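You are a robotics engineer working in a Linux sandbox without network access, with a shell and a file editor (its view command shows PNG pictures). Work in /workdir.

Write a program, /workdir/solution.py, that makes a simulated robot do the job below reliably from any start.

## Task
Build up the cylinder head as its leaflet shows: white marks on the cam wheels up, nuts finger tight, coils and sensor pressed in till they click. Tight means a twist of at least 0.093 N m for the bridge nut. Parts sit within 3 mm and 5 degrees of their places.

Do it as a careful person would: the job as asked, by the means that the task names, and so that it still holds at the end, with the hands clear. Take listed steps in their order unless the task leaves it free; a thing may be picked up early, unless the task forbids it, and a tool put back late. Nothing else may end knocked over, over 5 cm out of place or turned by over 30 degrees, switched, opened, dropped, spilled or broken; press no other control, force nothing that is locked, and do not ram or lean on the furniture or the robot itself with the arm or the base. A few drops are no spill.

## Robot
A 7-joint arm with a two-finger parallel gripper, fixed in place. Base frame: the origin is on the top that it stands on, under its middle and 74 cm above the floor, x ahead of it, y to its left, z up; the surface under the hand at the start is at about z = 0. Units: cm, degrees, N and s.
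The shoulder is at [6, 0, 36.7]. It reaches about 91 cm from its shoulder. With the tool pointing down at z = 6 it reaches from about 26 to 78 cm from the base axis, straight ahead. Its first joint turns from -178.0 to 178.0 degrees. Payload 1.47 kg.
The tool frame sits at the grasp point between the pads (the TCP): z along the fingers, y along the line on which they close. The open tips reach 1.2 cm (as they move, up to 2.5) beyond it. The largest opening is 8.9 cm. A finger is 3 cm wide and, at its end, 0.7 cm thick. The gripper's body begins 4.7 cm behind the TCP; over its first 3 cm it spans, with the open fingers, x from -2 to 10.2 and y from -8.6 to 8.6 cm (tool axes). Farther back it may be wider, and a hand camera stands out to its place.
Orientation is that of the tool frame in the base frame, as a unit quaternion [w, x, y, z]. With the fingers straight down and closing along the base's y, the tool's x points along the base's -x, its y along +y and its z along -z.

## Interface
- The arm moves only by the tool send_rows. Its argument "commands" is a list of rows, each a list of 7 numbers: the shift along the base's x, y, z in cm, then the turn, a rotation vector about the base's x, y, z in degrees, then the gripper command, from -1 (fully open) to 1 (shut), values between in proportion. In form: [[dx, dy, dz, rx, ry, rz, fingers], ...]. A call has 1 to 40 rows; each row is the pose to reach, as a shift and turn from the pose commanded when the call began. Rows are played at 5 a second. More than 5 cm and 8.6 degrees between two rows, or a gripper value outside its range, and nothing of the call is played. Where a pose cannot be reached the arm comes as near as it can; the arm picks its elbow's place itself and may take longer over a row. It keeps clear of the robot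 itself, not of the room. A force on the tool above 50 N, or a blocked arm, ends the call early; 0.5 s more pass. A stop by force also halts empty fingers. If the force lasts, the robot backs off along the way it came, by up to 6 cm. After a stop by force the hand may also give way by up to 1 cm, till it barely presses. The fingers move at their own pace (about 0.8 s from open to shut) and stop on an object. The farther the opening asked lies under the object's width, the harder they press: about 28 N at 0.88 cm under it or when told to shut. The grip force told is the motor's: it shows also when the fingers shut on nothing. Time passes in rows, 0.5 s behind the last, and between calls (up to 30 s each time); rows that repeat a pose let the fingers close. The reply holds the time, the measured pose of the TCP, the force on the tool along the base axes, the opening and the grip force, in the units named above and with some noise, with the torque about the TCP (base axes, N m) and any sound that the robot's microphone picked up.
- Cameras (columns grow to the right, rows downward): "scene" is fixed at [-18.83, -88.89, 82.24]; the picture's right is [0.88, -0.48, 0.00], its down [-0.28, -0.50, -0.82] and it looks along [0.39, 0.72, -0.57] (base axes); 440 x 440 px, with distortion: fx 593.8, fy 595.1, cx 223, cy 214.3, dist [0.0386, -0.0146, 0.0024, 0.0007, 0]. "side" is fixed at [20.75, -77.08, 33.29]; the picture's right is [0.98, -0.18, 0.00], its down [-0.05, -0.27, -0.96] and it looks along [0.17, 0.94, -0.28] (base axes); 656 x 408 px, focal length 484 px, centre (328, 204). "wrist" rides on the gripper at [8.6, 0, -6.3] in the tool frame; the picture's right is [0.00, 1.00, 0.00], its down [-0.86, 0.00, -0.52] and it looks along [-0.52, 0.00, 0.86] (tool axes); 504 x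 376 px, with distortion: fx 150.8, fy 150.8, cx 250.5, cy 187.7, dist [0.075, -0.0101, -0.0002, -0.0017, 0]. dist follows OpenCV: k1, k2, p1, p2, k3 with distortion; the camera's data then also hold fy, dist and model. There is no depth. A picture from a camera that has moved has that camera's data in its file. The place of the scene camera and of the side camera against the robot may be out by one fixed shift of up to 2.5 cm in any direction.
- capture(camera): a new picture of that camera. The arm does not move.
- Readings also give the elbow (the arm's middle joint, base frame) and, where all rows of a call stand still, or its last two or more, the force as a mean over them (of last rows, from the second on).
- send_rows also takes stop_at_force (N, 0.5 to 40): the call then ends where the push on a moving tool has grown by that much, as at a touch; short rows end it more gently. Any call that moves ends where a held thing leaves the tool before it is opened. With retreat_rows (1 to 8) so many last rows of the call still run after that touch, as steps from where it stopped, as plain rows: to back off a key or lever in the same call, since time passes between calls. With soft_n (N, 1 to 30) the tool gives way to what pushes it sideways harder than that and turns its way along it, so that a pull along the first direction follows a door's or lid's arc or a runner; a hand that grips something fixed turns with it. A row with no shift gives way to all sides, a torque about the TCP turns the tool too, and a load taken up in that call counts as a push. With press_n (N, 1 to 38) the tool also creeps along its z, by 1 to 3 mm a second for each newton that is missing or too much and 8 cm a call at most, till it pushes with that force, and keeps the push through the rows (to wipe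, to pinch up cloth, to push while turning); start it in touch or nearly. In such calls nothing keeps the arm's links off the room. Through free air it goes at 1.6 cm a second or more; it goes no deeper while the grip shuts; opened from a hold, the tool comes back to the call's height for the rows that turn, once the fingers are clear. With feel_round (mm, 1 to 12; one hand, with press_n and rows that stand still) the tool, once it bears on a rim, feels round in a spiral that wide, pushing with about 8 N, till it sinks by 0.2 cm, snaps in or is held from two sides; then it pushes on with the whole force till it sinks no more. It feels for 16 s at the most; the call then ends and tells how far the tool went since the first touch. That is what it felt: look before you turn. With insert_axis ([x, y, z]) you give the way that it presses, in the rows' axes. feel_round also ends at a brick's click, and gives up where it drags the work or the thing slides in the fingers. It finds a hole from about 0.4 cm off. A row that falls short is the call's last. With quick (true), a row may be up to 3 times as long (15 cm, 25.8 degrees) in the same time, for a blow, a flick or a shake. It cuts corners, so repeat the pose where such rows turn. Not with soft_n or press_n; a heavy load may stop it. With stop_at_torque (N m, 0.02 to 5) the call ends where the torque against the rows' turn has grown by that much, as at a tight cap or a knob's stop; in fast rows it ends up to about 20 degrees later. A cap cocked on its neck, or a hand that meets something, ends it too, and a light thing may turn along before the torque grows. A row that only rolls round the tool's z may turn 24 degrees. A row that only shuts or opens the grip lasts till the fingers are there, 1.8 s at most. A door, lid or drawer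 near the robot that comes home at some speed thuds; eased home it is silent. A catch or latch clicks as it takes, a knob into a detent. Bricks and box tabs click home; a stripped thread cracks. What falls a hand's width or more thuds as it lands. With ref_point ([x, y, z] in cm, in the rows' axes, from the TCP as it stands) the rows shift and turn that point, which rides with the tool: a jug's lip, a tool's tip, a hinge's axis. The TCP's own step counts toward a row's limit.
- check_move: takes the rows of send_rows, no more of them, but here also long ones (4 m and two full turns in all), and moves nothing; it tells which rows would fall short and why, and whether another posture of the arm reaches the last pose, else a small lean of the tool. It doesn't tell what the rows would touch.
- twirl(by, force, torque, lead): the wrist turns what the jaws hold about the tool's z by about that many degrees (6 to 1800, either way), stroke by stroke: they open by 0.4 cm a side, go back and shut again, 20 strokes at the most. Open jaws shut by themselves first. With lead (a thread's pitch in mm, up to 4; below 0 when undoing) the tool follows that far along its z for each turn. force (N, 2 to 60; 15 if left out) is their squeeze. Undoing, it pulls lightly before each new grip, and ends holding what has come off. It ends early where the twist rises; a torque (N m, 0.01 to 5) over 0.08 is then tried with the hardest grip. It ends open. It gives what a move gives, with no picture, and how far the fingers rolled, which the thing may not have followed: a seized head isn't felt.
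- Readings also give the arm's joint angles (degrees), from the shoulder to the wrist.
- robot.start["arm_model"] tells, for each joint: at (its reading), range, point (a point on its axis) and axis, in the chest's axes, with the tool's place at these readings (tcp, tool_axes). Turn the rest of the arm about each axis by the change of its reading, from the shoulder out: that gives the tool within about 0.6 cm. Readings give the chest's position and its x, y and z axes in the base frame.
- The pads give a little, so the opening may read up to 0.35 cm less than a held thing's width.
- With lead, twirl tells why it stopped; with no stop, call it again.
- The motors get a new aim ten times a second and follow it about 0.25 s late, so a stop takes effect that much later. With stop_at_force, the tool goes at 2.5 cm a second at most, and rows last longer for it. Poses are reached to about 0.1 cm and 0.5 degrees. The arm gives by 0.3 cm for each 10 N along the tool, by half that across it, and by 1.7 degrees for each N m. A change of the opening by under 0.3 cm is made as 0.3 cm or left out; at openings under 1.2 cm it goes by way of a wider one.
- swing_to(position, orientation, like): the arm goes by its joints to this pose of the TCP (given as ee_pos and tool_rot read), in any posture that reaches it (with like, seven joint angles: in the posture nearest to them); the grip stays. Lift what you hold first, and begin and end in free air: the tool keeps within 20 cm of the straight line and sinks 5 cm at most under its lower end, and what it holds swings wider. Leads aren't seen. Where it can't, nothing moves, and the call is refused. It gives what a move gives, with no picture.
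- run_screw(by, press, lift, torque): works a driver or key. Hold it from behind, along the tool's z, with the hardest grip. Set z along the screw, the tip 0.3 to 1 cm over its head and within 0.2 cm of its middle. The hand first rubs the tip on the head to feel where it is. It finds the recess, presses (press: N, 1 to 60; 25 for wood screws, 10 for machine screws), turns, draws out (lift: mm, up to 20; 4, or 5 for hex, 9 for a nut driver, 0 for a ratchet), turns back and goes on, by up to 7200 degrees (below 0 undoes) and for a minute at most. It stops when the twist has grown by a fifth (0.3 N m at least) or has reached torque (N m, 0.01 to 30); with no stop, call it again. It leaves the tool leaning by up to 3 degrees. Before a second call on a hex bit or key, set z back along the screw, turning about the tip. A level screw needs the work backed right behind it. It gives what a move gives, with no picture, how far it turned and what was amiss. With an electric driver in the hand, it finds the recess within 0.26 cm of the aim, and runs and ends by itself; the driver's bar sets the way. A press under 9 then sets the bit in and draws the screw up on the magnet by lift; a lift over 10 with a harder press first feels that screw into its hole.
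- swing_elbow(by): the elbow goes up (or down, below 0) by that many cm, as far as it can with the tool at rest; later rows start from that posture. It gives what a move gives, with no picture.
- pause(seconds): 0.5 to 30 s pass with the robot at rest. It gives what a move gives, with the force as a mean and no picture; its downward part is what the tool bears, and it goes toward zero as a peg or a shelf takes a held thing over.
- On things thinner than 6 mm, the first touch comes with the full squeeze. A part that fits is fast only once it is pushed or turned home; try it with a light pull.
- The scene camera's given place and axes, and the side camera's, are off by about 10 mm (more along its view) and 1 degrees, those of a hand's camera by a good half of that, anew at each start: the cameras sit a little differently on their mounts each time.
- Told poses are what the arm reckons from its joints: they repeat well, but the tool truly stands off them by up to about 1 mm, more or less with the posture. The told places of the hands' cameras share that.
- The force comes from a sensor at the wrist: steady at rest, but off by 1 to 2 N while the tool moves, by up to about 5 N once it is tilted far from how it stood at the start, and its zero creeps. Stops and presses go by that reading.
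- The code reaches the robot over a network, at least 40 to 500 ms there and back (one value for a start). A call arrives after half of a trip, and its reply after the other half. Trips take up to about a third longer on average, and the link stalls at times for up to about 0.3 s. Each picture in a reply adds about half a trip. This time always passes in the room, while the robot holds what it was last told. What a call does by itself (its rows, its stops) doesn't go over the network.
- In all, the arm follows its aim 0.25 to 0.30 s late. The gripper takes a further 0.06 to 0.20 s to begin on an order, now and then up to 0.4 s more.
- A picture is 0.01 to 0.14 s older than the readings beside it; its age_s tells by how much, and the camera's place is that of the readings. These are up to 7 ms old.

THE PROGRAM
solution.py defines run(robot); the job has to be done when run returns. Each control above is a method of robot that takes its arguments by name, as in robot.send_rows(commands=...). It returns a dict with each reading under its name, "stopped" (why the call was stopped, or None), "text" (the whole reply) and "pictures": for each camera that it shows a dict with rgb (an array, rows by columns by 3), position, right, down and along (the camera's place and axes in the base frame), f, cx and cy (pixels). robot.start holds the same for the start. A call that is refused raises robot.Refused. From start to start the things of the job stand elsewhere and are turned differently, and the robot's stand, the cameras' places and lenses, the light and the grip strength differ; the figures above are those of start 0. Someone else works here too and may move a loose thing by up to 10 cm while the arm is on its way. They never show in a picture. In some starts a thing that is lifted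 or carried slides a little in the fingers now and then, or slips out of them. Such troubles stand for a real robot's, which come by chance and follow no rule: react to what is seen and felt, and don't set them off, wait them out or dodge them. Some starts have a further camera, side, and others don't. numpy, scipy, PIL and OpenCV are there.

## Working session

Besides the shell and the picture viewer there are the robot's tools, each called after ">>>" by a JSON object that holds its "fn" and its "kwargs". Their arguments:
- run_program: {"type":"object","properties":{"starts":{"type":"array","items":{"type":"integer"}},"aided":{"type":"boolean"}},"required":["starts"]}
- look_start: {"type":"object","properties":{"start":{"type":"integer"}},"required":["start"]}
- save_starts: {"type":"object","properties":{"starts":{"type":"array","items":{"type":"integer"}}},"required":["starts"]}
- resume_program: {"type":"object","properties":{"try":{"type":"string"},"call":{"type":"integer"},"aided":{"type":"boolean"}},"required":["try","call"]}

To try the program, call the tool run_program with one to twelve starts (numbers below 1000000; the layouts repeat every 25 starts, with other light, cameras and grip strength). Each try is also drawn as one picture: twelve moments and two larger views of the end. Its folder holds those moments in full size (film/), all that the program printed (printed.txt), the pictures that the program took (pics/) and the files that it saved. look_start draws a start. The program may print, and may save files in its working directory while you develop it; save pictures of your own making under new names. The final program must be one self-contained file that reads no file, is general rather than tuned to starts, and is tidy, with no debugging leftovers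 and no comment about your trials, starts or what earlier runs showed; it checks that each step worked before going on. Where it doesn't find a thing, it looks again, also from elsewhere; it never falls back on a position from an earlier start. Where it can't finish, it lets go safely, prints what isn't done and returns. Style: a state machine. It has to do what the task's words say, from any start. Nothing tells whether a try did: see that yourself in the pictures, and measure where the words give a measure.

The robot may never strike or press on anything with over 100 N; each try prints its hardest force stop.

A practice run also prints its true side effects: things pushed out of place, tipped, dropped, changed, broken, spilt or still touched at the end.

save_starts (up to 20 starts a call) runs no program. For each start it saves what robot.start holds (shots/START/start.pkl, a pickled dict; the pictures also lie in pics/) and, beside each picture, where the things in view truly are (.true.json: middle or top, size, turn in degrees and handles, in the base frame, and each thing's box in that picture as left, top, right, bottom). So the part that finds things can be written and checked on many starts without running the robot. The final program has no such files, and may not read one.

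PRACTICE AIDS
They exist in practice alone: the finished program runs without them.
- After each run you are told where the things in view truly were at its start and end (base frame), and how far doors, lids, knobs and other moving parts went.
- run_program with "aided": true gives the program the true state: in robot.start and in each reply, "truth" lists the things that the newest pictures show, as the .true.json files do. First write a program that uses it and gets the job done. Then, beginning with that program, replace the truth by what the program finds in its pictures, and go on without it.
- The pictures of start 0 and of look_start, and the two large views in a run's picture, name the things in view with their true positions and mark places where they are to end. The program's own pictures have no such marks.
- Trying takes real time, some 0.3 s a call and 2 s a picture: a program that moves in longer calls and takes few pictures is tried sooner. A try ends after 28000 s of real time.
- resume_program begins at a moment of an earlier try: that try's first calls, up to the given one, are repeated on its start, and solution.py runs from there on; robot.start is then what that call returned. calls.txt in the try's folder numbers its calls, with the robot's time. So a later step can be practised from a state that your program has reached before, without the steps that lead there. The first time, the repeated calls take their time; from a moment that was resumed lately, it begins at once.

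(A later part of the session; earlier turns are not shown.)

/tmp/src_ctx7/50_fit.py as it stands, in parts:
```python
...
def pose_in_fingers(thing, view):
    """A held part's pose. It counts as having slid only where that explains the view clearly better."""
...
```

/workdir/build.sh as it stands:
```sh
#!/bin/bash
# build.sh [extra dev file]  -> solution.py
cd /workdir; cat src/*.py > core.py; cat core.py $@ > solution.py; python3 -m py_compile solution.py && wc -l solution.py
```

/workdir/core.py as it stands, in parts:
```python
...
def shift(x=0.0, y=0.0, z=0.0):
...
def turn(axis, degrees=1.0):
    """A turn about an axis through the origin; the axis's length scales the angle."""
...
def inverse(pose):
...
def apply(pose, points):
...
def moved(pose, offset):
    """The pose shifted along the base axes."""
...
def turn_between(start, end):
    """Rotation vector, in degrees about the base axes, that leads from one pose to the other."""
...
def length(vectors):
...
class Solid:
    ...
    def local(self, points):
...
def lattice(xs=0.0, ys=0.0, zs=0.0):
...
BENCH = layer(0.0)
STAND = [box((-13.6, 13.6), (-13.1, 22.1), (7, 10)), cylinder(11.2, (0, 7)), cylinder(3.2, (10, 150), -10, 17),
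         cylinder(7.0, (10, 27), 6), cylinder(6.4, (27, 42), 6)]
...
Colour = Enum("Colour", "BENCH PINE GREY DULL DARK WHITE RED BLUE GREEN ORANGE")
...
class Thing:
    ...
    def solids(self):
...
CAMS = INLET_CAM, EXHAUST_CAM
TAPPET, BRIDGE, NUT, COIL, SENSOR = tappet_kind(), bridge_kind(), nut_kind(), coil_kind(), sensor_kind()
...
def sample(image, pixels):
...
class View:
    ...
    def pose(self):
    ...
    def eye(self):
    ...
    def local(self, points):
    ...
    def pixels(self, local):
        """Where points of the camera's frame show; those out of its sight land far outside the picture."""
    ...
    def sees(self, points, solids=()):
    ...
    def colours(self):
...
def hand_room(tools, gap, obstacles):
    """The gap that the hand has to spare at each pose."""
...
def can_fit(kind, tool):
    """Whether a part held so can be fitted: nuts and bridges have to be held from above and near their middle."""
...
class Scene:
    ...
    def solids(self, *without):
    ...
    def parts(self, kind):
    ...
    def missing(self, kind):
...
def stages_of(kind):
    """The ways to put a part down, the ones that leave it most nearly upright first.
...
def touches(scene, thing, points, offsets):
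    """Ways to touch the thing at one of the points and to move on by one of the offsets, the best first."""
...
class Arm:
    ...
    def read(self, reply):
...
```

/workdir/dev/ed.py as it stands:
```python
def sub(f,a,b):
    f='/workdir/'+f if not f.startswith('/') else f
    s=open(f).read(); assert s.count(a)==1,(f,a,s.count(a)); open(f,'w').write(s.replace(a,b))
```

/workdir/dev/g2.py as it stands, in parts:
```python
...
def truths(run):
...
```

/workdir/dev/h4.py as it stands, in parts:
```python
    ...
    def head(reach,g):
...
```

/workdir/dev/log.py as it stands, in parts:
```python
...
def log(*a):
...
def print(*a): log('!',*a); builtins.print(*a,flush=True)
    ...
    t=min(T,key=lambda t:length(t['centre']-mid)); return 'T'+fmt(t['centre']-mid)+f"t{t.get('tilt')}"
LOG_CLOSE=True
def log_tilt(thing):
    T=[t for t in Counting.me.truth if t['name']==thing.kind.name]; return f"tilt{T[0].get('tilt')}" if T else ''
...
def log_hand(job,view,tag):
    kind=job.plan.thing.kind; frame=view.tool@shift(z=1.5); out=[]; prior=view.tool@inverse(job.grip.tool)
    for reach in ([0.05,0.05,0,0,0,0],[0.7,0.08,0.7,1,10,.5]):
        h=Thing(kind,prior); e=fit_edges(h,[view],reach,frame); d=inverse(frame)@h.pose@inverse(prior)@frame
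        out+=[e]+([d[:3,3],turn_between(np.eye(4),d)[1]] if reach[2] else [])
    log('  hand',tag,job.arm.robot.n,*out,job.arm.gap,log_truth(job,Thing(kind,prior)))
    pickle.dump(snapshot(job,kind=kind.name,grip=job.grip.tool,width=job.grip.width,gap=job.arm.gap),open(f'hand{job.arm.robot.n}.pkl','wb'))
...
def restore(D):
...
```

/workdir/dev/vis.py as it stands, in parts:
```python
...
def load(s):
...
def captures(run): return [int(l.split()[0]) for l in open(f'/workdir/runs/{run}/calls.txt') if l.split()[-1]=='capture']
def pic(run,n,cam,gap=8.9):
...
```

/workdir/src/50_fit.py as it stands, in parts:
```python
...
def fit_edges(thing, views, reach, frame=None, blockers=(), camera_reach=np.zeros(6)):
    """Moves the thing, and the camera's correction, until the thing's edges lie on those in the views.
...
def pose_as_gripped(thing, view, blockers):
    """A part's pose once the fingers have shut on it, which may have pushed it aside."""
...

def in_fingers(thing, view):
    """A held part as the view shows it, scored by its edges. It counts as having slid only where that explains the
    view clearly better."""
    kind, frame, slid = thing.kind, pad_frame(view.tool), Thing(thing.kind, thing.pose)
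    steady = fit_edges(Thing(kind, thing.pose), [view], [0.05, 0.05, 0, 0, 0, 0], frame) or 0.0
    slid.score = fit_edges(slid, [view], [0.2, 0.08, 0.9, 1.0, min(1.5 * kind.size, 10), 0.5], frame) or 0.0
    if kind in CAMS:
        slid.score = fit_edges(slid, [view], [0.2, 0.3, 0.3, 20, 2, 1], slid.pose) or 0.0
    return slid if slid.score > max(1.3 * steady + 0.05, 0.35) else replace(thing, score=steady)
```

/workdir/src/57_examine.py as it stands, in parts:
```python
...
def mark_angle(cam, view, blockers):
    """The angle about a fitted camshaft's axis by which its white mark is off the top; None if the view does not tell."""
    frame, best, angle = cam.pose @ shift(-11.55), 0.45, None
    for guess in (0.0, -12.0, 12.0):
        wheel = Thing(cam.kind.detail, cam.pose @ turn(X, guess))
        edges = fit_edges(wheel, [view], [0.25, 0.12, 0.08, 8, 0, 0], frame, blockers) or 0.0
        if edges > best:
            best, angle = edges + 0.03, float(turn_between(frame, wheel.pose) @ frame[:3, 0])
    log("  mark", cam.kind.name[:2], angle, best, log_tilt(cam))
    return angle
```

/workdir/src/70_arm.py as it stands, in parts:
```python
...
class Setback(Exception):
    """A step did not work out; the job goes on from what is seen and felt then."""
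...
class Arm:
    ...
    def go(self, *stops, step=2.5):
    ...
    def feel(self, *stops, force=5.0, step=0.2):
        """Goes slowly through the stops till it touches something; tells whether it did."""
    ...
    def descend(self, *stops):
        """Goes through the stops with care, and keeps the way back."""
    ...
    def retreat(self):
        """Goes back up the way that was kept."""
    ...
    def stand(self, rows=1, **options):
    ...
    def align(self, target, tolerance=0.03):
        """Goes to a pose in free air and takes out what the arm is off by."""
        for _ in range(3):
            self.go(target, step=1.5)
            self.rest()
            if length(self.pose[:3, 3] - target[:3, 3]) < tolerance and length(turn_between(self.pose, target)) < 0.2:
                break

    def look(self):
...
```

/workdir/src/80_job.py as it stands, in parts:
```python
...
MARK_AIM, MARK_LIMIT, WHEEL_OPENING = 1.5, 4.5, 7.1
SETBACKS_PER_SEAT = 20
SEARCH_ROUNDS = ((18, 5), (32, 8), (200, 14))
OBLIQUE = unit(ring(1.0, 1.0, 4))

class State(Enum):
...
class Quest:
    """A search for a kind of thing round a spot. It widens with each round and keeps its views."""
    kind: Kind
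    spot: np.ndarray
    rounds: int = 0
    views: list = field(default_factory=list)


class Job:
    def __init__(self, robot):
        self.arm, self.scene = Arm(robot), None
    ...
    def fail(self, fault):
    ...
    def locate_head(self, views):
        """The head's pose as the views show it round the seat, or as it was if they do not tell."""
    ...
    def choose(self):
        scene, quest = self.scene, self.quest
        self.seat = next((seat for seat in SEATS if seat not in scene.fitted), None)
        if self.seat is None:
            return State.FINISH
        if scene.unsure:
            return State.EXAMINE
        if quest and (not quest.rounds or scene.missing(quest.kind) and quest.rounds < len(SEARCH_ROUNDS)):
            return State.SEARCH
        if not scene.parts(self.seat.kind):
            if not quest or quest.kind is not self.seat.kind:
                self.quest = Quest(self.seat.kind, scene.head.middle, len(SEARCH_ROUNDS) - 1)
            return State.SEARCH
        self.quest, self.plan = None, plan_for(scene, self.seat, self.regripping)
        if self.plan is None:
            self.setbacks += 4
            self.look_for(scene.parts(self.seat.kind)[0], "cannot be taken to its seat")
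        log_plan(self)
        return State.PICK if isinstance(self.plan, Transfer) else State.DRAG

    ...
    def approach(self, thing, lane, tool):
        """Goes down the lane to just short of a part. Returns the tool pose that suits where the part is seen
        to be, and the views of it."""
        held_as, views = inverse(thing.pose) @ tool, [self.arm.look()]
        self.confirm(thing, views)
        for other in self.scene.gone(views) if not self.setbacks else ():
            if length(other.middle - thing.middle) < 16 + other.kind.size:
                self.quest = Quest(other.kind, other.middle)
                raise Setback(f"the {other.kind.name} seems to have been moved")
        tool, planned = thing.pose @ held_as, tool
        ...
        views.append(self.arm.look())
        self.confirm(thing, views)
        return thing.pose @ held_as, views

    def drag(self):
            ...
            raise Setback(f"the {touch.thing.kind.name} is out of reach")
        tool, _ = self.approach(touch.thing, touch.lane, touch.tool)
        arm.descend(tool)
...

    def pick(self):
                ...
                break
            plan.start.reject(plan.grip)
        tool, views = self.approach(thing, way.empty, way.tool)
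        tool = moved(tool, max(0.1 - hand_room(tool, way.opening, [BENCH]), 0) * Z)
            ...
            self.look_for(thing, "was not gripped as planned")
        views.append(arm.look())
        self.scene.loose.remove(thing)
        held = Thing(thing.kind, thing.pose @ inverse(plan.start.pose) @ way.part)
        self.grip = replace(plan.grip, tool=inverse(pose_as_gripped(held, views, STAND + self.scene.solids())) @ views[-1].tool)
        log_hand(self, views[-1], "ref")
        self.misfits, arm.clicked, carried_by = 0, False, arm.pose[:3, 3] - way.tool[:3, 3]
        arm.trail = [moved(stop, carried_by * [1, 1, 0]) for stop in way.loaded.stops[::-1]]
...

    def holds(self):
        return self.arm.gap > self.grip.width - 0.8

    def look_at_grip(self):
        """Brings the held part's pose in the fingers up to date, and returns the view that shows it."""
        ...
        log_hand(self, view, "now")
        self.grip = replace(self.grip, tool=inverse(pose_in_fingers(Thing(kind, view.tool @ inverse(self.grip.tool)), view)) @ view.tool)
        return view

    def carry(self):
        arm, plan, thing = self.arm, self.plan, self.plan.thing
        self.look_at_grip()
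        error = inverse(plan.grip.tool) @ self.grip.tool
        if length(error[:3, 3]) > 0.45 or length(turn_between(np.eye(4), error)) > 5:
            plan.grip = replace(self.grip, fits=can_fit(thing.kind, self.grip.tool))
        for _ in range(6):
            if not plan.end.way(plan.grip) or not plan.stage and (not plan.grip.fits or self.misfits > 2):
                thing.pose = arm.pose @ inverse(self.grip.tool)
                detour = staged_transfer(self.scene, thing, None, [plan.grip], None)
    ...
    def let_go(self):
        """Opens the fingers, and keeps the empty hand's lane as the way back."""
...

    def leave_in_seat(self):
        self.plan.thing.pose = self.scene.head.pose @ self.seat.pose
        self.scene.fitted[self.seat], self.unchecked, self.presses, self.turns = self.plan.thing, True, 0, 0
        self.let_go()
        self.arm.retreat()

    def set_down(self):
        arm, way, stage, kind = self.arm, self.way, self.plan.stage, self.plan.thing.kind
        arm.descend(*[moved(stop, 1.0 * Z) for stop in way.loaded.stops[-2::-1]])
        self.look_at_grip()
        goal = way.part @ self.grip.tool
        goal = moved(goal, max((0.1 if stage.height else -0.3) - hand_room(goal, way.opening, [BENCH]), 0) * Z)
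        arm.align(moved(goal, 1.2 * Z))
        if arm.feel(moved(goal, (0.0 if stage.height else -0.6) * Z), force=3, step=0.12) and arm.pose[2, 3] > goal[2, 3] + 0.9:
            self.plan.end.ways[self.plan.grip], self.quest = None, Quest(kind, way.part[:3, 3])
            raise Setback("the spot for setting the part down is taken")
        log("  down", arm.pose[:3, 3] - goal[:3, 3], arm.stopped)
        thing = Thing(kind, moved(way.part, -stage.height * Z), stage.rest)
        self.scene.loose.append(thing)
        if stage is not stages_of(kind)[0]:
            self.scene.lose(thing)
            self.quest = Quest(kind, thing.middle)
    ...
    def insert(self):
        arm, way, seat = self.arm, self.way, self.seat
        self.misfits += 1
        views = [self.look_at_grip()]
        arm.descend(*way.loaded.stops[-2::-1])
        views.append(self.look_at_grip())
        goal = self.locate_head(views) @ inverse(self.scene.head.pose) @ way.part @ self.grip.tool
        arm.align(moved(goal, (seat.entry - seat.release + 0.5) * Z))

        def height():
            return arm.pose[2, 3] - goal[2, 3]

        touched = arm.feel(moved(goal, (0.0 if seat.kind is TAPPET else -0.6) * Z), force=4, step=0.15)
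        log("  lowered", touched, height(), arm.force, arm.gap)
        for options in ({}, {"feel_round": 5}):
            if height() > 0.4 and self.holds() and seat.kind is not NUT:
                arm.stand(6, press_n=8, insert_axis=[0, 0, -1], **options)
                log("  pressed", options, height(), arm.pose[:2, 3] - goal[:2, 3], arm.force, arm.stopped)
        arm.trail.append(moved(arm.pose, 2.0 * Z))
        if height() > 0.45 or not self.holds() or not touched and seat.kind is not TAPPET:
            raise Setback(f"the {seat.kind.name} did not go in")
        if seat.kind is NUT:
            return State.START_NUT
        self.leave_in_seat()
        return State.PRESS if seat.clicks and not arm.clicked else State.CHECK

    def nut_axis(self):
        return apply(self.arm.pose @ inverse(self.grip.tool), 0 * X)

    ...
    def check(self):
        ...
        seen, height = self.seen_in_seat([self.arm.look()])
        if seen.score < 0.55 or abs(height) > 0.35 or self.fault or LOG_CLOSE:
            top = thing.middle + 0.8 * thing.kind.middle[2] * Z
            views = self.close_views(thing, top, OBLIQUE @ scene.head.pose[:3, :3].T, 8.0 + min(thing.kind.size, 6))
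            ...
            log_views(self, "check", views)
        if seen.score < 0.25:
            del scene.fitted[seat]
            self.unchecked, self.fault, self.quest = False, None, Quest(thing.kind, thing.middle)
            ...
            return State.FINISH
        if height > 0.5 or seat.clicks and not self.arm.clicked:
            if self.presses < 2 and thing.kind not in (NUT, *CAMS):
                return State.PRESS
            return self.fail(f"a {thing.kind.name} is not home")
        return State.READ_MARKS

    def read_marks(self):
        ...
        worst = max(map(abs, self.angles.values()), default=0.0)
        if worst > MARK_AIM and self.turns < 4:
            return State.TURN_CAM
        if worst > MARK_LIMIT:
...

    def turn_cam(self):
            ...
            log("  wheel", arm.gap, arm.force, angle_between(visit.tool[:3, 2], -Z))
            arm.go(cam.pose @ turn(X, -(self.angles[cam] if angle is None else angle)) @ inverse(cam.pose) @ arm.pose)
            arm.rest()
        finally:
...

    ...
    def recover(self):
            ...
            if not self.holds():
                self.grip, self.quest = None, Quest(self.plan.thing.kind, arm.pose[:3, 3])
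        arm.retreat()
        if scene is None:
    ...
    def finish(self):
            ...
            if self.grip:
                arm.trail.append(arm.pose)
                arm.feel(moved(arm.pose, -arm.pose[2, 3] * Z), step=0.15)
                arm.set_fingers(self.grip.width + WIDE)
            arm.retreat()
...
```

```bash
cd /workdir/dev; export OMP_NUM_THREADS=1; python3 - <<'E'
from ed import sub
sub('src/57_examine.py','''    frame, best, angle = cam.pose @ shift(-11.55), 0.45, None
    for guess in (0.0, -12.0, 12.0):
        wheel = Thing(cam.kind.detail, cam.pose @ turn(X, guess))
''','''    frame, rolls, best, angle = cam.pose @ shift(-11.55), np.arange(-180.0, 180.0, 3.0), 0.45, None
    face = apply(cam.pose @ turn(X, rolls), lattice(-12.15, [-0.3, 0, 0.3], [2.45, 2.6, 2.75])).reshape(-1, 3)
    white = sample(view.colours[Colour.GREY], view.pixels(view.local(face))) * view.sees(face, blockers)
    whitest = rolls[np.argmax(white.reshape(len(rolls), -1).mean(1) - np.abs(rolls) / 4)]
    log("  whitest", whitest, white.reshape(len(rolls), -1).mean(1).max())
    for guess in whitest + np.array([0.0, -9.0, 9.0]):
        wheel = Thing(cam.kind.detail, cam.pose @ turn(X, guess))
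''')
E
cd ..; ./build.sh dev/log.py; cd dev; cat > g12.py <<'E'
from g2 import *
out=[]
core.log=lambda *a: out.append(a)
res=[]
for run in [r.split('/')[-1] for r in sorted(glob.glob('/workdir/runs/032_start*'))]:
    L=open(f'/workdir/runs/{run}/log.txt').read().split('\n'); caps=captures(run); T=truths(run)
    S=[(l.split()[0],int(l.split()[1][1:]),i) for i,l in enumerate(L) if re.match(r'[A-Z_]+ #',l)]
    for j,(s,n,i) in enumerate(S[:-1]):
        if s in('READ_MARKS','TURN_CAM') and S[j+1][1]>n:
            m=next((x[1] for x in S[j:] if x[0]=='CHOOSE'),None)
            if m is None: continue
            sc,cam=restore(pickle.load(open(f'/workdir/runs/{run}/state{m}.pkl','rb')))
            for c in [c for c in caps if n<c<=S[j+1][1]]:
                v=pic(run,c,cam,8.9 if s=='READ_MARKS' else 6.3)
                for t in sc.fitted.values():
                    if t.kind in CAMS:
                        out.clear(); a=mark_angle(t,v,STAND+sc.solids(t)); tr=[x['tilt'] for x in T.get(c,[]) if x['name']==t.kind.name]
                        res.append((run[-2:],c,s[0],t.kind.name[:2],out[0][1],out[0][2],a,out[1][3],tr[0] if tr else None))
print(len(res))
for r in res:
    if r[6] is None or abs(r[4]-r[6])>6 or r[5]<150 or (r[8] is not None and abs(abs(r[6])-r[8])>2): print(r[:4],r[4],round(r[5]),r[6] and round(r[6],1),round(r[7],2),r[8])
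print(np.percentile([r[5] for r in res],[0,5,50]),np.percentile([r[7] for r in res],[0,5,50]))
E
python3 g12.py
```

```text
2777 solution.py
358
('61', 955, 'R', 'ex') 3.0 98 0.9 0.84 1
('61', 1026, 'R', 'ex') 6.0 93 1.6 0.88 1
('61', 1042, 'T', 'ex') -3.0 66 2.1 0.78 1
('61', 1054, 'R', 'ex') -3.0 88 1.7 0.89 1
('61', 1070, 'T', 'ex') -3.0 47 1.2 0.8 1
('61', 1082, 'R', 'ex') -3.0 103 0.1 0.87 0
('61', 1193, 'R', 'ex') 3.0 86 0.1 0.89 0
('61', 1375, 'R', 'ex') -3.0 103 0.2 0.89 0
('61', 1549, 'R', 'ex') 3.0 71 -0.7 0.88 1
('61', 1697, 'R', 'ex') 3.0 81 -1.7 0.86 2
('61', 1713, 'T', 'ex') -6.0 51 -1.2 0.78 2
('61', 1725, 'R', 'ex') -3.0 111 -1.7 0.89 2
('61', 1741, 'T', 'ex') -33.0 28 None 0.45 2
('61', 1753, 'R', 'ex') 6.0 83 0.6 0.88 0
('61', 2028, 'R', 'ex') -3.0 99 0.1 0.86 0
('61', 2044, 'T', 'ex') 3.0 54 0.5 0.81 0
('61', 2056, 'R', 'ex') 3.0 93 0.1 0.88 0
('61', 2141, 'R', 'ex') 3.0 78 0.0 0.88 0
('61', 2251, 'R', 'ex') -6.0 60 -1.5 0.89 2
('61', 2376, 'R', 'ex') 3.0 83 -1.7 0.89 2
('61', 2392, 'T', 'ex') -39.0 44 None 0.45 2
('61', 2404, 'R', 'ex') 3.0 80 -0.4 0.87 1
('62', 929, 'R', 'ex') -3.0 82 -5.0 0.79 6
('62', 945, 'T', 'ex') -3.0 30 -6.0 0.64 6
('62', 957, 'R', 'ex') 3.0 44 -0.6 0.81 1
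('62', 1028, 'R', 'ex') 0.0 61 -0.5 0.85 1
('62', 1100, 'R', 'ex') 3.0 58 -0.4 0.84 1
('62', 1277, 'R', 'ex') 0.0 76 -2.8 0.81 3
('62', 1305, 'R', 'ex') 3.0 67 -0.5 0.83 1
('62', 1321, 'T', 'ex') -6.0 63 -0.2 0.76 1
('62', 1333, 'R', 'ex') 3.0 74 -0.5 0.81 1
('62', 1508, 'R', 'ex') -6.0 61 -2.6 0.8 3
('62', 1524, 'T', 'ex') 0.0 28 -3.1 0.8 3
('62', 1536, 'R', 'ex') 3.0 51 -0.6 0.83 1
('62', 1802, 'R', 'ex') -6.0 71 -2.2 0.84 3
('62', 1818, 'T', 'ex') -9.0 148 -3.1 0.77 3
('62', 1830, 'R', 'ex') 3.0 84 -0.4 0.82 1
('62', 2021, 'R', 'ex') 0.0 71 -1.6 0.78 2
('62', 2033, 'T', 'ex') 0.0 72 -1.4 0.8 2
('62', 2045, 'R', 'ex') 0.0 50 -1.7 0.82 2
('62', 2061, 'T', 'ex') 0.0 40 -2.7 0.77 3
('62', 2073, 'R', 'ex') 3.0 67 -0.2 0.82 1
('62', 2168, 'R', 'ex') 3.0 57 -0.6 0.82 1
('62', 2372, 'R', 'ex') -6.0 46 -0.7 0.86 1
('62', 2503, 'R', 'ex') 0.0 63 -1.0 0.81 2
('63', 877, 'R', 'ex') 3.0 76 -0.7 0.67 1
('63', 949, 'R', 'ex') -6.0 61 -1.4 0.67 2
('63', 965, 'T', 'ex') -6.0 105 -1.1 0.68 2
('63', 977, 'R', 'ex') -6.0 73 -1.7 0.69 2
('63', 993, 'T', 'ex') -6.0 124 -1.7 0.71 2
('63', 1005, 'R', 'ex') 0.0 57 0.3 0.71 0
('63', 1197, 'R', 'ex') 3.0 71 -0.5 0.73 1
('63', 1465, 'R', 'ex') 3.0 67 -3.9 0.71 4
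('63', 1481, 'T', 'ex') 0.0 96 -4.5 0.77 4
('63', 1493, 'R', 'ex') -6.0 71 -0.5 0.7 1
('63', 1509, 'T', 'ex') -6.0 98 -0.6 0.7 1
('63', 1521, 'R', 'ex') -6.0 86 -0.7 0.68 1
('63', 1767, 'R', 'ex') -6.0 75 -2.0 0.71 2
('63', 1783, 'T', 'ex') -9.0 103 -1.6 0.7 2
('63', 1795, 'R', 'ex') 0.0 71 -1.7 0.72 2
('63', 1811, 'T', 'ex') -6.0 122 -2.4 0.73 2
('63', 1823, 'R', 'ex') -6.0 71 -0.6 0.7 1
('63', 2000, 'R', 'ex') 3.0 69 -1.2 0.71 2
('63', 2016, 'T', 'ex') 0.0 101 -1.4 0.69 2
('63', 2028, 'R', 'ex') -6.0 74 -1.2 0.74 2
('63', 2211, 'R', 'ex') 3.0 69 -2.0 0.74 2
('63', 2227, 'T', 'ex') -6.0 119 -2.4 0.76 2
('63', 2239, 'R', 'ex') -6.0 77 -1.0 0.7 1
('63', 2255, 'T', 'ex') 0.0 99 -0.7 0.71 1
('63', 2267, 'R', 'ex') -6.0 86 -1.2 0.7 1
('63', 2353, 'R', 'ex') -6.0 88 -1.1 0.68 1
('63', 2485, 'R', 'ex') -6.0 82 -1.2 0.7 1
('63', 2615, 'R', 'ex') -6.0 67 -1.3 0.74 2
('63', 2631, 'T', 'ex') 0.0 91 -1.0 0.69 2
('63', 2643, 'R', 'ex') -6.0 63 -1.5 0.71 2
('63', 2659, 'T', 'ex') 3.0 116 -2.0 0.73 2
('63', 2671, 'R', 'ex') 3.0 74 0.4 0.71 0
('64', 677, 'R', 'in') 177.0 243 None 0.45 1
('64', 747, 'R', 'ex') 3.0 71 -0.3 0.89 1
('64', 819, 'R', 'ex') -6.0 53 -0.3 0.94 1
('64', 890, 'R', 'ex') 0.0 68 -0.4 0.93 1
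('64', 1061, 'R', 'in') 135.0 224 145.4 0.68 1
('64', 1061, 'R', 'ex') 3.0 60 -0.8 0.92 1
('64', 1323, 'R', 'ex') 0.0 54 -1.4 0.9 2
('64', 1589, 'R', 'ex') 0.0 59 -2.4 0.91 3
('64', 1605, 'T', 'in') 153.0 240 147.3 0.75 3
('64', 1605, 'T', 'ex') -6.0 49 -3.0 0.85 3
('64', 1617, 'R', 'ex') -3.0 43 0.7 0.91 0
('64', 1633, 'T', 'ex') -3.0 89 1.3 0.81 0
('64', 1645, 'R', 'ex') 3.0 38 0.7 0.9 0
('64', 1793, 'R', 'ex') 3.0 59 0.6 0.92 0
('64', 1880, 'R', 'ex') -3.0 49 0.7 0.9 0
('64', 1982, 'R', 'in') 138.0 232 145.1 0.67 1
('64', 1982, 'R', 'ex') 3.0 45 0.9 0.9 1
('64', 2115, 'R', 'ex') 3.0 60 1.0 0.93 1
('65', 1233, 'T', 'ex') -9.0 126 -3.0 0.78 4
('65', 1261, 'T', 'ex') -9.0 134 -4.9 0.82 5
('65', 1437, 'T', 'ex') 0.0 138 -1.9 0.76 3
('65', 1643, 'T', 'ex') 3.0 117 1.8 0.84 2
('65', 1655, 'R', 'ex') -6.0 167 0.5 0.91 0
('65', 1671, 'T', 'ex') -3.0 143 1.2 0.79 0
('65', 1880, 'T', 'ex') -6.0 147 -3.2 0.75 4
('66', 1578, 'T', 'ex') -6.0 170 1.0 0.85 0
('67', 776, 'R', 'ex') 0.0 102 1.4 0.89 1
('67', 847, 'R', 'ex') 3.0 114 3.0 0.89 3
('67', 875, 'R', 'ex') 0.0 100 0.6 0.9 0
('67', 891, 'T', 'ex') 0.0 106 1.2 0.76 0
('67', 903, 'R', 'ex') 0.0 106 0.5 0.89 0
('67', 1050, 'R', 'ex') 9.0 128 1.0 0.89 0
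('67', 1359, 'R', 'ex') 3.0 131 3.7 0.9 3
('67', 1375, 'T', 'in') 6.0 137 6.2 0.76 6
('67', 1375, 'T', 'ex') 9.0 122 4.2 0.79 3
('67', 1387, 'R', 'ex') 9.0 125 3.9 0.92 3
('67', 1403, 'T', 'ex') 3.0 95 4.6 0.89 5
('67', 1415, 'R', 'ex') 0.0 140 0.8 0.9 0
('67', 1606, 'T', 'ex') 0.0 104 1.8 0.9 2
('67', 1618, 'R', 'ex') 6.0 143 0.3 0.88 0
('67', 1782, 'R', 'ex') -3.0 114 -0.5 0.86 1
('67', 1798, 'T', 'ex') -3.0 108 -0.1 0.82 1
('67', 1810, 'R', 'ex') -3.0 126 -0.5 0.87 1
('67', 1990, 'R', 'ex') -3.0 140 -0.8 0.89 1
('67', 2147, 'R', 'ex') -3.0 117 -1.1 0.9 2
('67', 2278, 'R', 'ex') -3.0 105 -1.0 0.86 2
('67', 2369, 'R', 'ex') -3.0 120 -1.2 0.91 2
[ 28.    54.33 185.94] [0.45 0.61 0.82]
```

```bash
cd /workdir/dev; export OMP_NUM_THREADS=1; python3 - <<'E'
from ed import sub
sub('src/57_examine.py','''    white = sample(view.colours[Colour.GREY], view.pixels(view.local(face))) * view.sees(face, blockers)
    whitest = rolls[np.argmax(white.reshape(len(rolls), -1).mean(1) - np.abs(rolls) / 4)]
    log("  whitest", whitest, white.reshape(len(rolls), -1).mean(1).max())
''','''    whiteness = sample(view.rgb, view.pixels(view.local(face))).min(-1) * view.sees(face, blockers)
    whiteness = whiteness.reshape(len(rolls), -1).mean(1)
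    whitest = rolls[np.argmax(whiteness * (1 - np.abs(rolls) / 600))]
    log("  whitest", whitest, whiteness.max() / (np.percentile(whiteness, 80) + 1))
''')
E
cd ..; ./build.sh dev/log.py; cd dev; sed -i 's/r\[5\]<150/r[5]<1.6/; s/round(r\[5\])/round(r[5],1)/; s/abs(r\[4\]-r\[6\])>6/abs(r[4]-r[6])>7/' g12.py; python3 g12.py | tail -40
```

```text
2778 solution.py
358
('64', 1605, 'T', 'in') 0.0 1.6 1.8 0.74 3
[1.59 2.05 3.59] [0.51 0.63 0.82]
```

```bash
cd /workdir/dev; export OMP_NUM_THREADS=1; python3 - <<'E'
from ed import sub
sub('src/57_examine.py','''    whiteness = whiteness.reshape(len(rolls), -1).mean(1)
    whitest = rolls[np.argmax(whiteness * (1 - np.abs(rolls) / 600))]
    log("  whitest", whitest, whiteness.max() / (np.percentile(whiteness, 80) + 1))
''','''    whitest = rolls[np.argmax(whiteness.reshape(len(rolls), -1).mean(1) * (1 - np.abs(rolls) / 600))]
''')
sub('src/70_arm.py','''        """Goes to a pose in free air and takes out what the arm is off by."""
        for _ in range(3):
            self.go(target, step=1.5)
''','''        """Goes with care to a pose in free air and takes out what the arm is off by."""
        for _ in range(3):
            if self.feel(target, force=8, step=0.3):
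                raise Setback(f"the hand was stopped on its way: {self.stopped}")
''')
J='src/80_job.py'
sub(J,'''    """A search for a kind of thing round a spot. It widens with each round and keeps its views."""
    kind: Kind
    spot: np.ndarray
    rounds: int = 0
''','''    """A search for a kind of thing round a spot. It widens with each round and keeps its views.

    A part that was lost `over_seat` may have dropped into it.
    """
    kind: Kind
    spot: np.ndarray
    rounds: int = 0
    over_seat: bool = False
''')
sub(J,'''            return State.SEARCH
        if not scene.parts(self.seat.kind):
''','''            return State.SEARCH
        if quest and quest.over_seat and scene.missing(quest.kind):
            self.quest = None
            self.count_as_fitted()
            return State.CHECK
        if not scene.parts(self.seat.kind):
''')
sub(J,'''        """Goes down the lane to just short of a part. Returns the tool pose that suits where the part is seen
        to be, and the views of it."""
''','''        """Goes down the lane to just short of a part, and returns the tool pose that suits where it is seen to be."""
''')
sub(J,'''        return thing.pose @ held_as, views
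''','''        return thing.pose @ held_as
''')
sub(J,'tool, _ = self.approach(','tool = self.approach(')
sub(J,'tool, views = self.approach(','tool = self.approach(')
sub(J,'''        views.append(arm.look())
        self.scene.loose.remove(thing)
        held = Thing(thing.kind, thing.pose @ inverse(plan.start.pose) @ way.part)
        self.grip = replace(plan.grip, tool=inverse(pose_as_gripped(held, views, STAND + self.scene.solids())) @ views[-1].tool)
        log_hand(self, views[-1], "ref")
''','''        self.scene.loose.remove(thing)
        view, held = arm.look(), Thing(thing.kind, thing.pose @ inverse(plan.start.pose) @ way.part)
        self.grip = replace(plan.grip, tool=inverse(pose_as_gripped(held, view, STAND + self.scene.solids())) @ view.tool)
        log_hand(self, view, "ref")
''')
sub(J,'''        return self.arm.gap > self.grip.width - 0.8
''','''        return self.arm.gap > 0.7
''')
sub(J,'''        self.grip = replace(self.grip, tool=inverse(pose_in_fingers(Thing(kind, view.tool @ inverse(self.grip.tool)), view)) @ view.tool)
        return view

    def carry(self):
        arm, plan, thing = self.arm, self.plan, self.plan.thing
        self.look_at_grip()
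        error = inverse(plan.grip.tool) @ self.grip.tool
        if length(error[:3, 3]) > 0.45 or length(turn_between(np.eye(4), error)) > 5:
            plan.grip = replace(self.grip, fits=can_fit(thing.kind, self.grip.tool))
        for _ in range(6):
            if not plan.end.way(plan.grip) or not plan.stage and (not plan.grip.fits or self.misfits > 2):
''','''        self.grip = replace(self.grip, tool=inverse(in_fingers(Thing(kind, view.tool @ inverse(self.grip.tool)), view)) @ view.tool)
        if abs(self.arm.gap - self.grip.width) > 0.8:
            self.misfits = max(self.misfits, MISFITS_TO_DISTRUST)
        return view

    def has_slid(self):
        """Whether the held part sits too differently from what was planned."""
        error = inverse(self.plan.grip.tool) @ self.grip.tool
        return length(error[:3, 3]) > 0.45 or length(turn_between(np.eye(4), error)) > 5

    def carry(self):
        arm, plan, thing = self.arm, self.plan, self.plan.thing
        self.look_at_grip()
        if self.has_slid():
            plan.grip = replace(self.grip, fits=can_fit(thing.kind, self.grip.tool))
        for _ in range(6):
            if not plan.end.way(plan.grip) or not plan.stage and (not plan.grip.fits or self.misfits >= MISFITS_TO_REGRIP):
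''')
sub(J,'''SETBACKS_PER_SEAT = 20
''','''SETBACKS_PER_SEAT = 20
MISFITS_TO_REGRIP, MISFITS_TO_DISTRUST = 3, 5  # after so many, a part is gripped anew, or its pose in the fingers is doubted
''')
sub(J,'''    def leave_in_seat(self):
        self.plan.thing.pose = self.scene.head.pose @ self.seat.pose
        self.scene.fitted[self.seat], self.unchecked, self.presses, self.turns = self.plan.thing, True, 0, 0
        self.let_go()
        self.arm.retreat()

    def set_down(self):
        arm, way, stage, kind = self.arm, self.way, self.plan.stage, self.plan.thing.kind
        arm.descend(*[moved(stop, 1.0 * Z) for stop in way.loaded.stops[-2::-1]])
        self.look_at_grip()
        goal = way.part @ self.grip.tool
        goal = moved(goal, max((0.1 if stage.height else -0.3) - hand_room(goal, way.opening, [BENCH]), 0) * Z)
        arm.align(moved(goal, 1.2 * Z))
        if arm.feel(moved(goal, (0.0 if stage.height else -0.6) * Z), force=3, step=0.12) and arm.pose[2, 3] > goal[2, 3] + 0.9:
            self.plan.end.ways[self.plan.grip], self.quest = None, Quest(kind, way.part[:3, 3])
            raise Setback("the spot for setting the part down is taken")
        log("  down", arm.pose[:3, 3] - goal[:3, 3], arm.stopped)
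        thing = Thing(kind, moved(way.part, -stage.height * Z), stage.rest)
        self.scene.loose.append(thing)
        if stage is not stages_of(kind)[0]:
''','''    def count_as_fitted(self):
        self.scene.fitted[self.seat] = Thing(self.seat.kind, self.scene.head.pose @ self.seat.pose)
        self.unchecked, self.presses, self.turns = True, 0, 0

    def leave_in_seat(self):
        self.count_as_fitted()
        self.let_go()
        self.arm.retreat()

    def lower_by_feel(self, *stops):
        """Lowers the hand through the stops and on down, till it or what it holds touches."""
        self.arm.trail.append(self.arm.pose)
        self.arm.feel(*stops, moved(stops[-1], -stops[-1][2, 3] * Z), force=3, step=0.15)

    def lower_to_stage(self):
        arm, way, stage = self.arm, self.way, self.plan.stage
        arm.descend(*[moved(stop, 1.0 * Z) for stop in way.loaded.stops[-2::-1]])
        self.look_at_grip()
        goal = way.part @ self.grip.tool
        goal = moved(goal, max((0.1 if stage.height else -0.3) - hand_room(goal, way.opening, [BENCH]), 0) * Z)
        arm.align(moved(goal, 1.2 * Z))
        if arm.feel(moved(goal, (0.0 if stage.height else -0.6) * Z), force=3, step=0.12) and arm.pose[2, 3] > goal[2, 3] + 0.9:
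            raise Setback("the spot for setting the part down is taken")
        log("  down", arm.pose[:3, 3] - goal[:3, 3], arm.stopped)

    def set_down(self):
        arm, way, stage, kind = self.arm, self.way, self.plan.stage, self.plan.thing.kind
        thing, distrusted = Thing(kind, moved(way.part, -stage.height * Z), stage.rest), self.misfits >= MISFITS_TO_DISTRUST
        try:
            self.lower_by_feel(*way.loaded.stops[::-1]) if distrusted else self.lower_to_stage()
        except Setback:
            self.scene.lost.append(thing)
            self.plan.end.ways[self.plan.grip], self.misfits = None, self.misfits + 2
            raise
        self.scene.loose.append(thing)
        if distrusted or stage is not stages_of(kind)[0]:
''')
sub(J,'''        self.misfits += 1
        views = [self.look_at_grip()]
        arm.descend(*way.loaded.stops[-2::-1])
        views.append(self.look_at_grip())
        goal = self.locate_head(views) @ inverse(self.scene.head.pose) @ way.part @ self.grip.tool
        arm.align(moved(goal, (seat.entry - seat.release + 0.5) * Z))

        def height():
            return arm.pose[2, 3] - goal[2, 3]

        touched = arm.feel(moved(goal, (0.0 if seat.kind is TAPPET else -0.6) * Z), force=4, step=0.15)
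        log("  lowered", touched, height(), arm.force, arm.gap)
        for options in ({}, {"feel_round": 5}):
            if height() > 0.4 and self.holds() and seat.kind is not NUT:
                arm.stand(6, press_n=8, insert_axis=[0, 0, -1], **options)
                log("  pressed", options, height(), arm.pose[:2, 3] - goal[:2, 3], arm.force, arm.stopped)
''','''        views = [self.look_at_grip()]
        if not self.has_slid():
            arm.descend(*way.loaded.stops[-2::-1])
            views.append(self.look_at_grip())
        self.misfits += 1
        if self.has_slid() or self.misfits > MISFITS_TO_DISTRUST:
            raise Setback(f"the {seat.kind.name} slid in the fingers")
        goal = self.locate_head(views) @ inverse(self.scene.head.pose) @ way.part @ self.grip.tool
        arm.align(moved(goal, (seat.entry - seat.release + 0.5) * Z))

        def height():
            return arm.pose[2, 3] - goal[2, 3]

        def lower():
            depth = height() + (0.0 if seat.kind is TAPPET else 0.6)
            return arm.feel(moved(arm.pose, -depth * Z), force=4 if seat.kind is NUT else 9, step=0.13)

        touched = lower()
        log("  lowered", touched, height(), arm.force, arm.gap)
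        if height() > 0.4 and self.holds() and seat.kind is not NUT:
            arm.stand(6, press_n=5, insert_axis=[0, 0, -1], feel_round=5)
            log("  felt round", height(), arm.pose[:2, 3] - goal[:2, 3], arm.force, arm.stopped)
            touched = height() < 0.4 or lower()
            log("  lowered", touched, height(), arm.force, arm.gap)
''')
sub(J,'''        if seen.score < 0.55 or abs(height) > 0.35 or self.fault or LOG_CLOSE:
''','''        if seen.score < 0.6 or abs(height) > 0.3 or self.fault:
''')
sub(J,'''        if seen.score < 0.25:
            del''','''        if seen.score < 0.3:
            del''')
sub(J,'''        if height > 0.5 or seat.clicks and not self.arm.clicked:
            if self.presses < 2 and thing.kind not in (NUT, *CAMS):
                return State.PRESS
            return self.fail(f"a {thing.kind.name} is not home")
        return State.READ_MARKS
''','''        home = self.arm.clicked and height < 0.9 if seat.clicks else height < 0.3
        if not home and self.presses < 2 and thing.kind not in (NUT, *CAMS):
            return State.PRESS
        if not home and (seat.clicks or height > 0.55):
            return self.fail(f"a {thing.kind.name} is not home")
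        return State.READ_MARKS
''')
sub(J,'''        if worst > MARK_AIM and self.turns < 4:
''','''        if worst > MARK_AIM and self.turns < (20 if worst > MARK_LIMIT else 4):
''')
sub(J,'''            arm.go(cam.pose @ turn(X, -(self.angles[cam] if angle is None else angle)) @ inverse(cam.pose) @ arm.pose)
''','''            angle = np.clip(self.angles[cam] if angle is None else angle, -12, 12)
            arm.go(cam.pose @ turn(X, -angle) @ inverse(cam.pose) @ arm.pose)
''')
sub(J,'''                self.grip, self.quest = None, Quest(self.plan.thing.kind, arm.pose[:3, 3])
''','''                kind, spot = self.plan.thing.kind, arm.pose[:3, 3]
                near = length(spot[:2] - (scene.head.pose @ self.seat.pose)[:2, 3]) < 3 + kind.size
                self.grip, self.quest = None, Quest(kind, spot, over_seat=near and kind is self.seat.kind and kind is not NUT)
''')
sub(J,'''                arm.trail.append(arm.pose)
                arm.feel(moved(arm.pose, -arm.pose[2, 3] * Z), step=0.15)
''','''                self.lower_by_feel(arm.pose)
''')
sub('src/50_fit.py','''    """A held part as the view shows it, scored by its edges. It counts as having slid only where that explains the
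    view clearly better."""''','''    """A held part's pose. It counts as having slid only where that explains the view clearly better."""''')
sub('src/50_fit.py','''    slid.score = fit_edges(slid, [view], [0.2, 0.08, 0.9, 1.0, min(1.5 * kind.size, 10), 0.5], frame) or 0.0
    if kind in CAMS:
        slid.score = fit_edges(slid, [view], [0.2, 0.3, 0.3, 20, 2, 1], slid.pose) or 0.0
    return slid if slid.score > max(1.3 * steady + 0.05, 0.35) else replace(thing, score=steady)
''','''    edges = fit_edges(slid, [view], [0.2, 0.08, 0.9, 1.0, min(1.5 * kind.size, 10), 0.5], frame) or 0.0
    if kind in CAMS:
        edges = fit_edges(slid, [view], [0.2, 0.3, 0.3, 8, 2, 1], slid.pose) or 0.0
    return slid.pose if edges > max(1.3 * steady + 0.05, 0.35) else thing.pose
''')
sub('src/50_fit.py','def in_fingers(','def pose_in_fingers(')
sub(J,'''        self.grip = replace(self.grip, tool=inverse(in_fingers(Thing(kind, view.tool @ inverse(self.grip.tool)), view)) @ view.tool)
''','''        held = pose_in_fingers(Thing(kind, view.tool @ inverse(self.grip.tool)), view)
        self.grip = replace(self.grip, tool=inverse(held) @ view.tool)
''')
sub('dev/log.py','''    for reach in ([0.05,0.05,0,0,0,0],[0.7,0.08,0.7,1,10,.5]):
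        h=Thing(kind,prior); e=fit_edges(h,[view],reach,frame); d=inverse(frame)@h.pose@inverse(prior)@frame
        out+=[e]+([d[:3,3],turn_between(np.eye(4),d)[1]] if reach[2] else [])
''','''    out=[fit_edges(Thing(kind,prior),[view],[0.05,0.05,0,0,0,0],frame)]
    if tag=='now':
        p=pose_in_fingers(Thing(kind,prior),view)
        if not np.allclose(p,prior): out+=['SLID',apply(p,kind.middle)-apply(prior,kind.middle),turn_between(prior,p)]
''')
sub('dev/log.py','LOG_CLOSE=True\n','')
E
cd ..; ./build.sh dev/log.py; grep -n "Quest(" src/80_job.py dev/log.py | cut -c1-170
```

```text
2817 solution.py
src/80_job.py:189:        self.quest = Quest(thing.kind, thing.middle)
src/80_job.py:228:                self.quest = Quest(self.seat.kind, scene.head.middle, len(SEARCH_ROUNDS) - 1)
src/80_job.py:245:                self.quest = Quest(other.kind, other.middle)
src/80_job.py:388:            self.quest = Quest(kind, thing.middle)
src/80_job.py:501:            self.unchecked, self.fault, self.quest = False, None, Quest(thing.kind, thing.middle)
src/80_job.py:561:                self.grip, self.quest = None, Quest(kind, spot, over_seat=near and kind is self.seat.kind and kind is not NUT)
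dev/log.py:77:    job=Job(robot); job.scene,job.arm.camera=restore(D); job.arm.opening=D['opening']; q=D.get('quest'); job.quest=Quest(ALL[q[0]],q[1]) if q else None
```

```bash
cd /workdir; ls; cat build.sh; wc -l src/*.py dev/log.py solution.py; ls runs | tail -12; df -h /workdir | tail -1; free -m
```

```text
__pycache__
build.sh
core.py
dev
pics
runs
shots
solution.py
src
start0
v
#!/bin/bash
# build.sh [extra dev file]  -> solution.py
cd /workdir; cat src/*.py > core.py; cat core.py $@ > solution.py; python3 -m py_compile solution.py && wc -l solution.py
    20 src/00_head.py
   221 src/10_geometry.py
   136 src/20_robot.py
   255 src/30_things.py
   125 src/40_view.py
   122 src/50_fit.py
   203 src/55_search.py
    85 src/57_examine.py
   160 src/60_paths.py
   265 src/62_grips.py
    67 src/63_scene.py
   208 src/64_plans.py
    58 src/65_viewpoints.py
   148 src/70_arm.py
    69 src/75_nut.py
   593 src/80_job.py
    82 dev/log.py
  2817 solution.py
  5634 total
028_start50
029_start50
030_start50
031_start50
032_start60
032_start61
032_start62
032_start63
032_start64
032_start65
032_start66
032_start67
/dev/vda        252G  5.2G   76G   7% /
               total        used        free      shared  buff/cache   available
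Mem:            3984         318        3720          13         139        3666
Swap:              0           0           0
```

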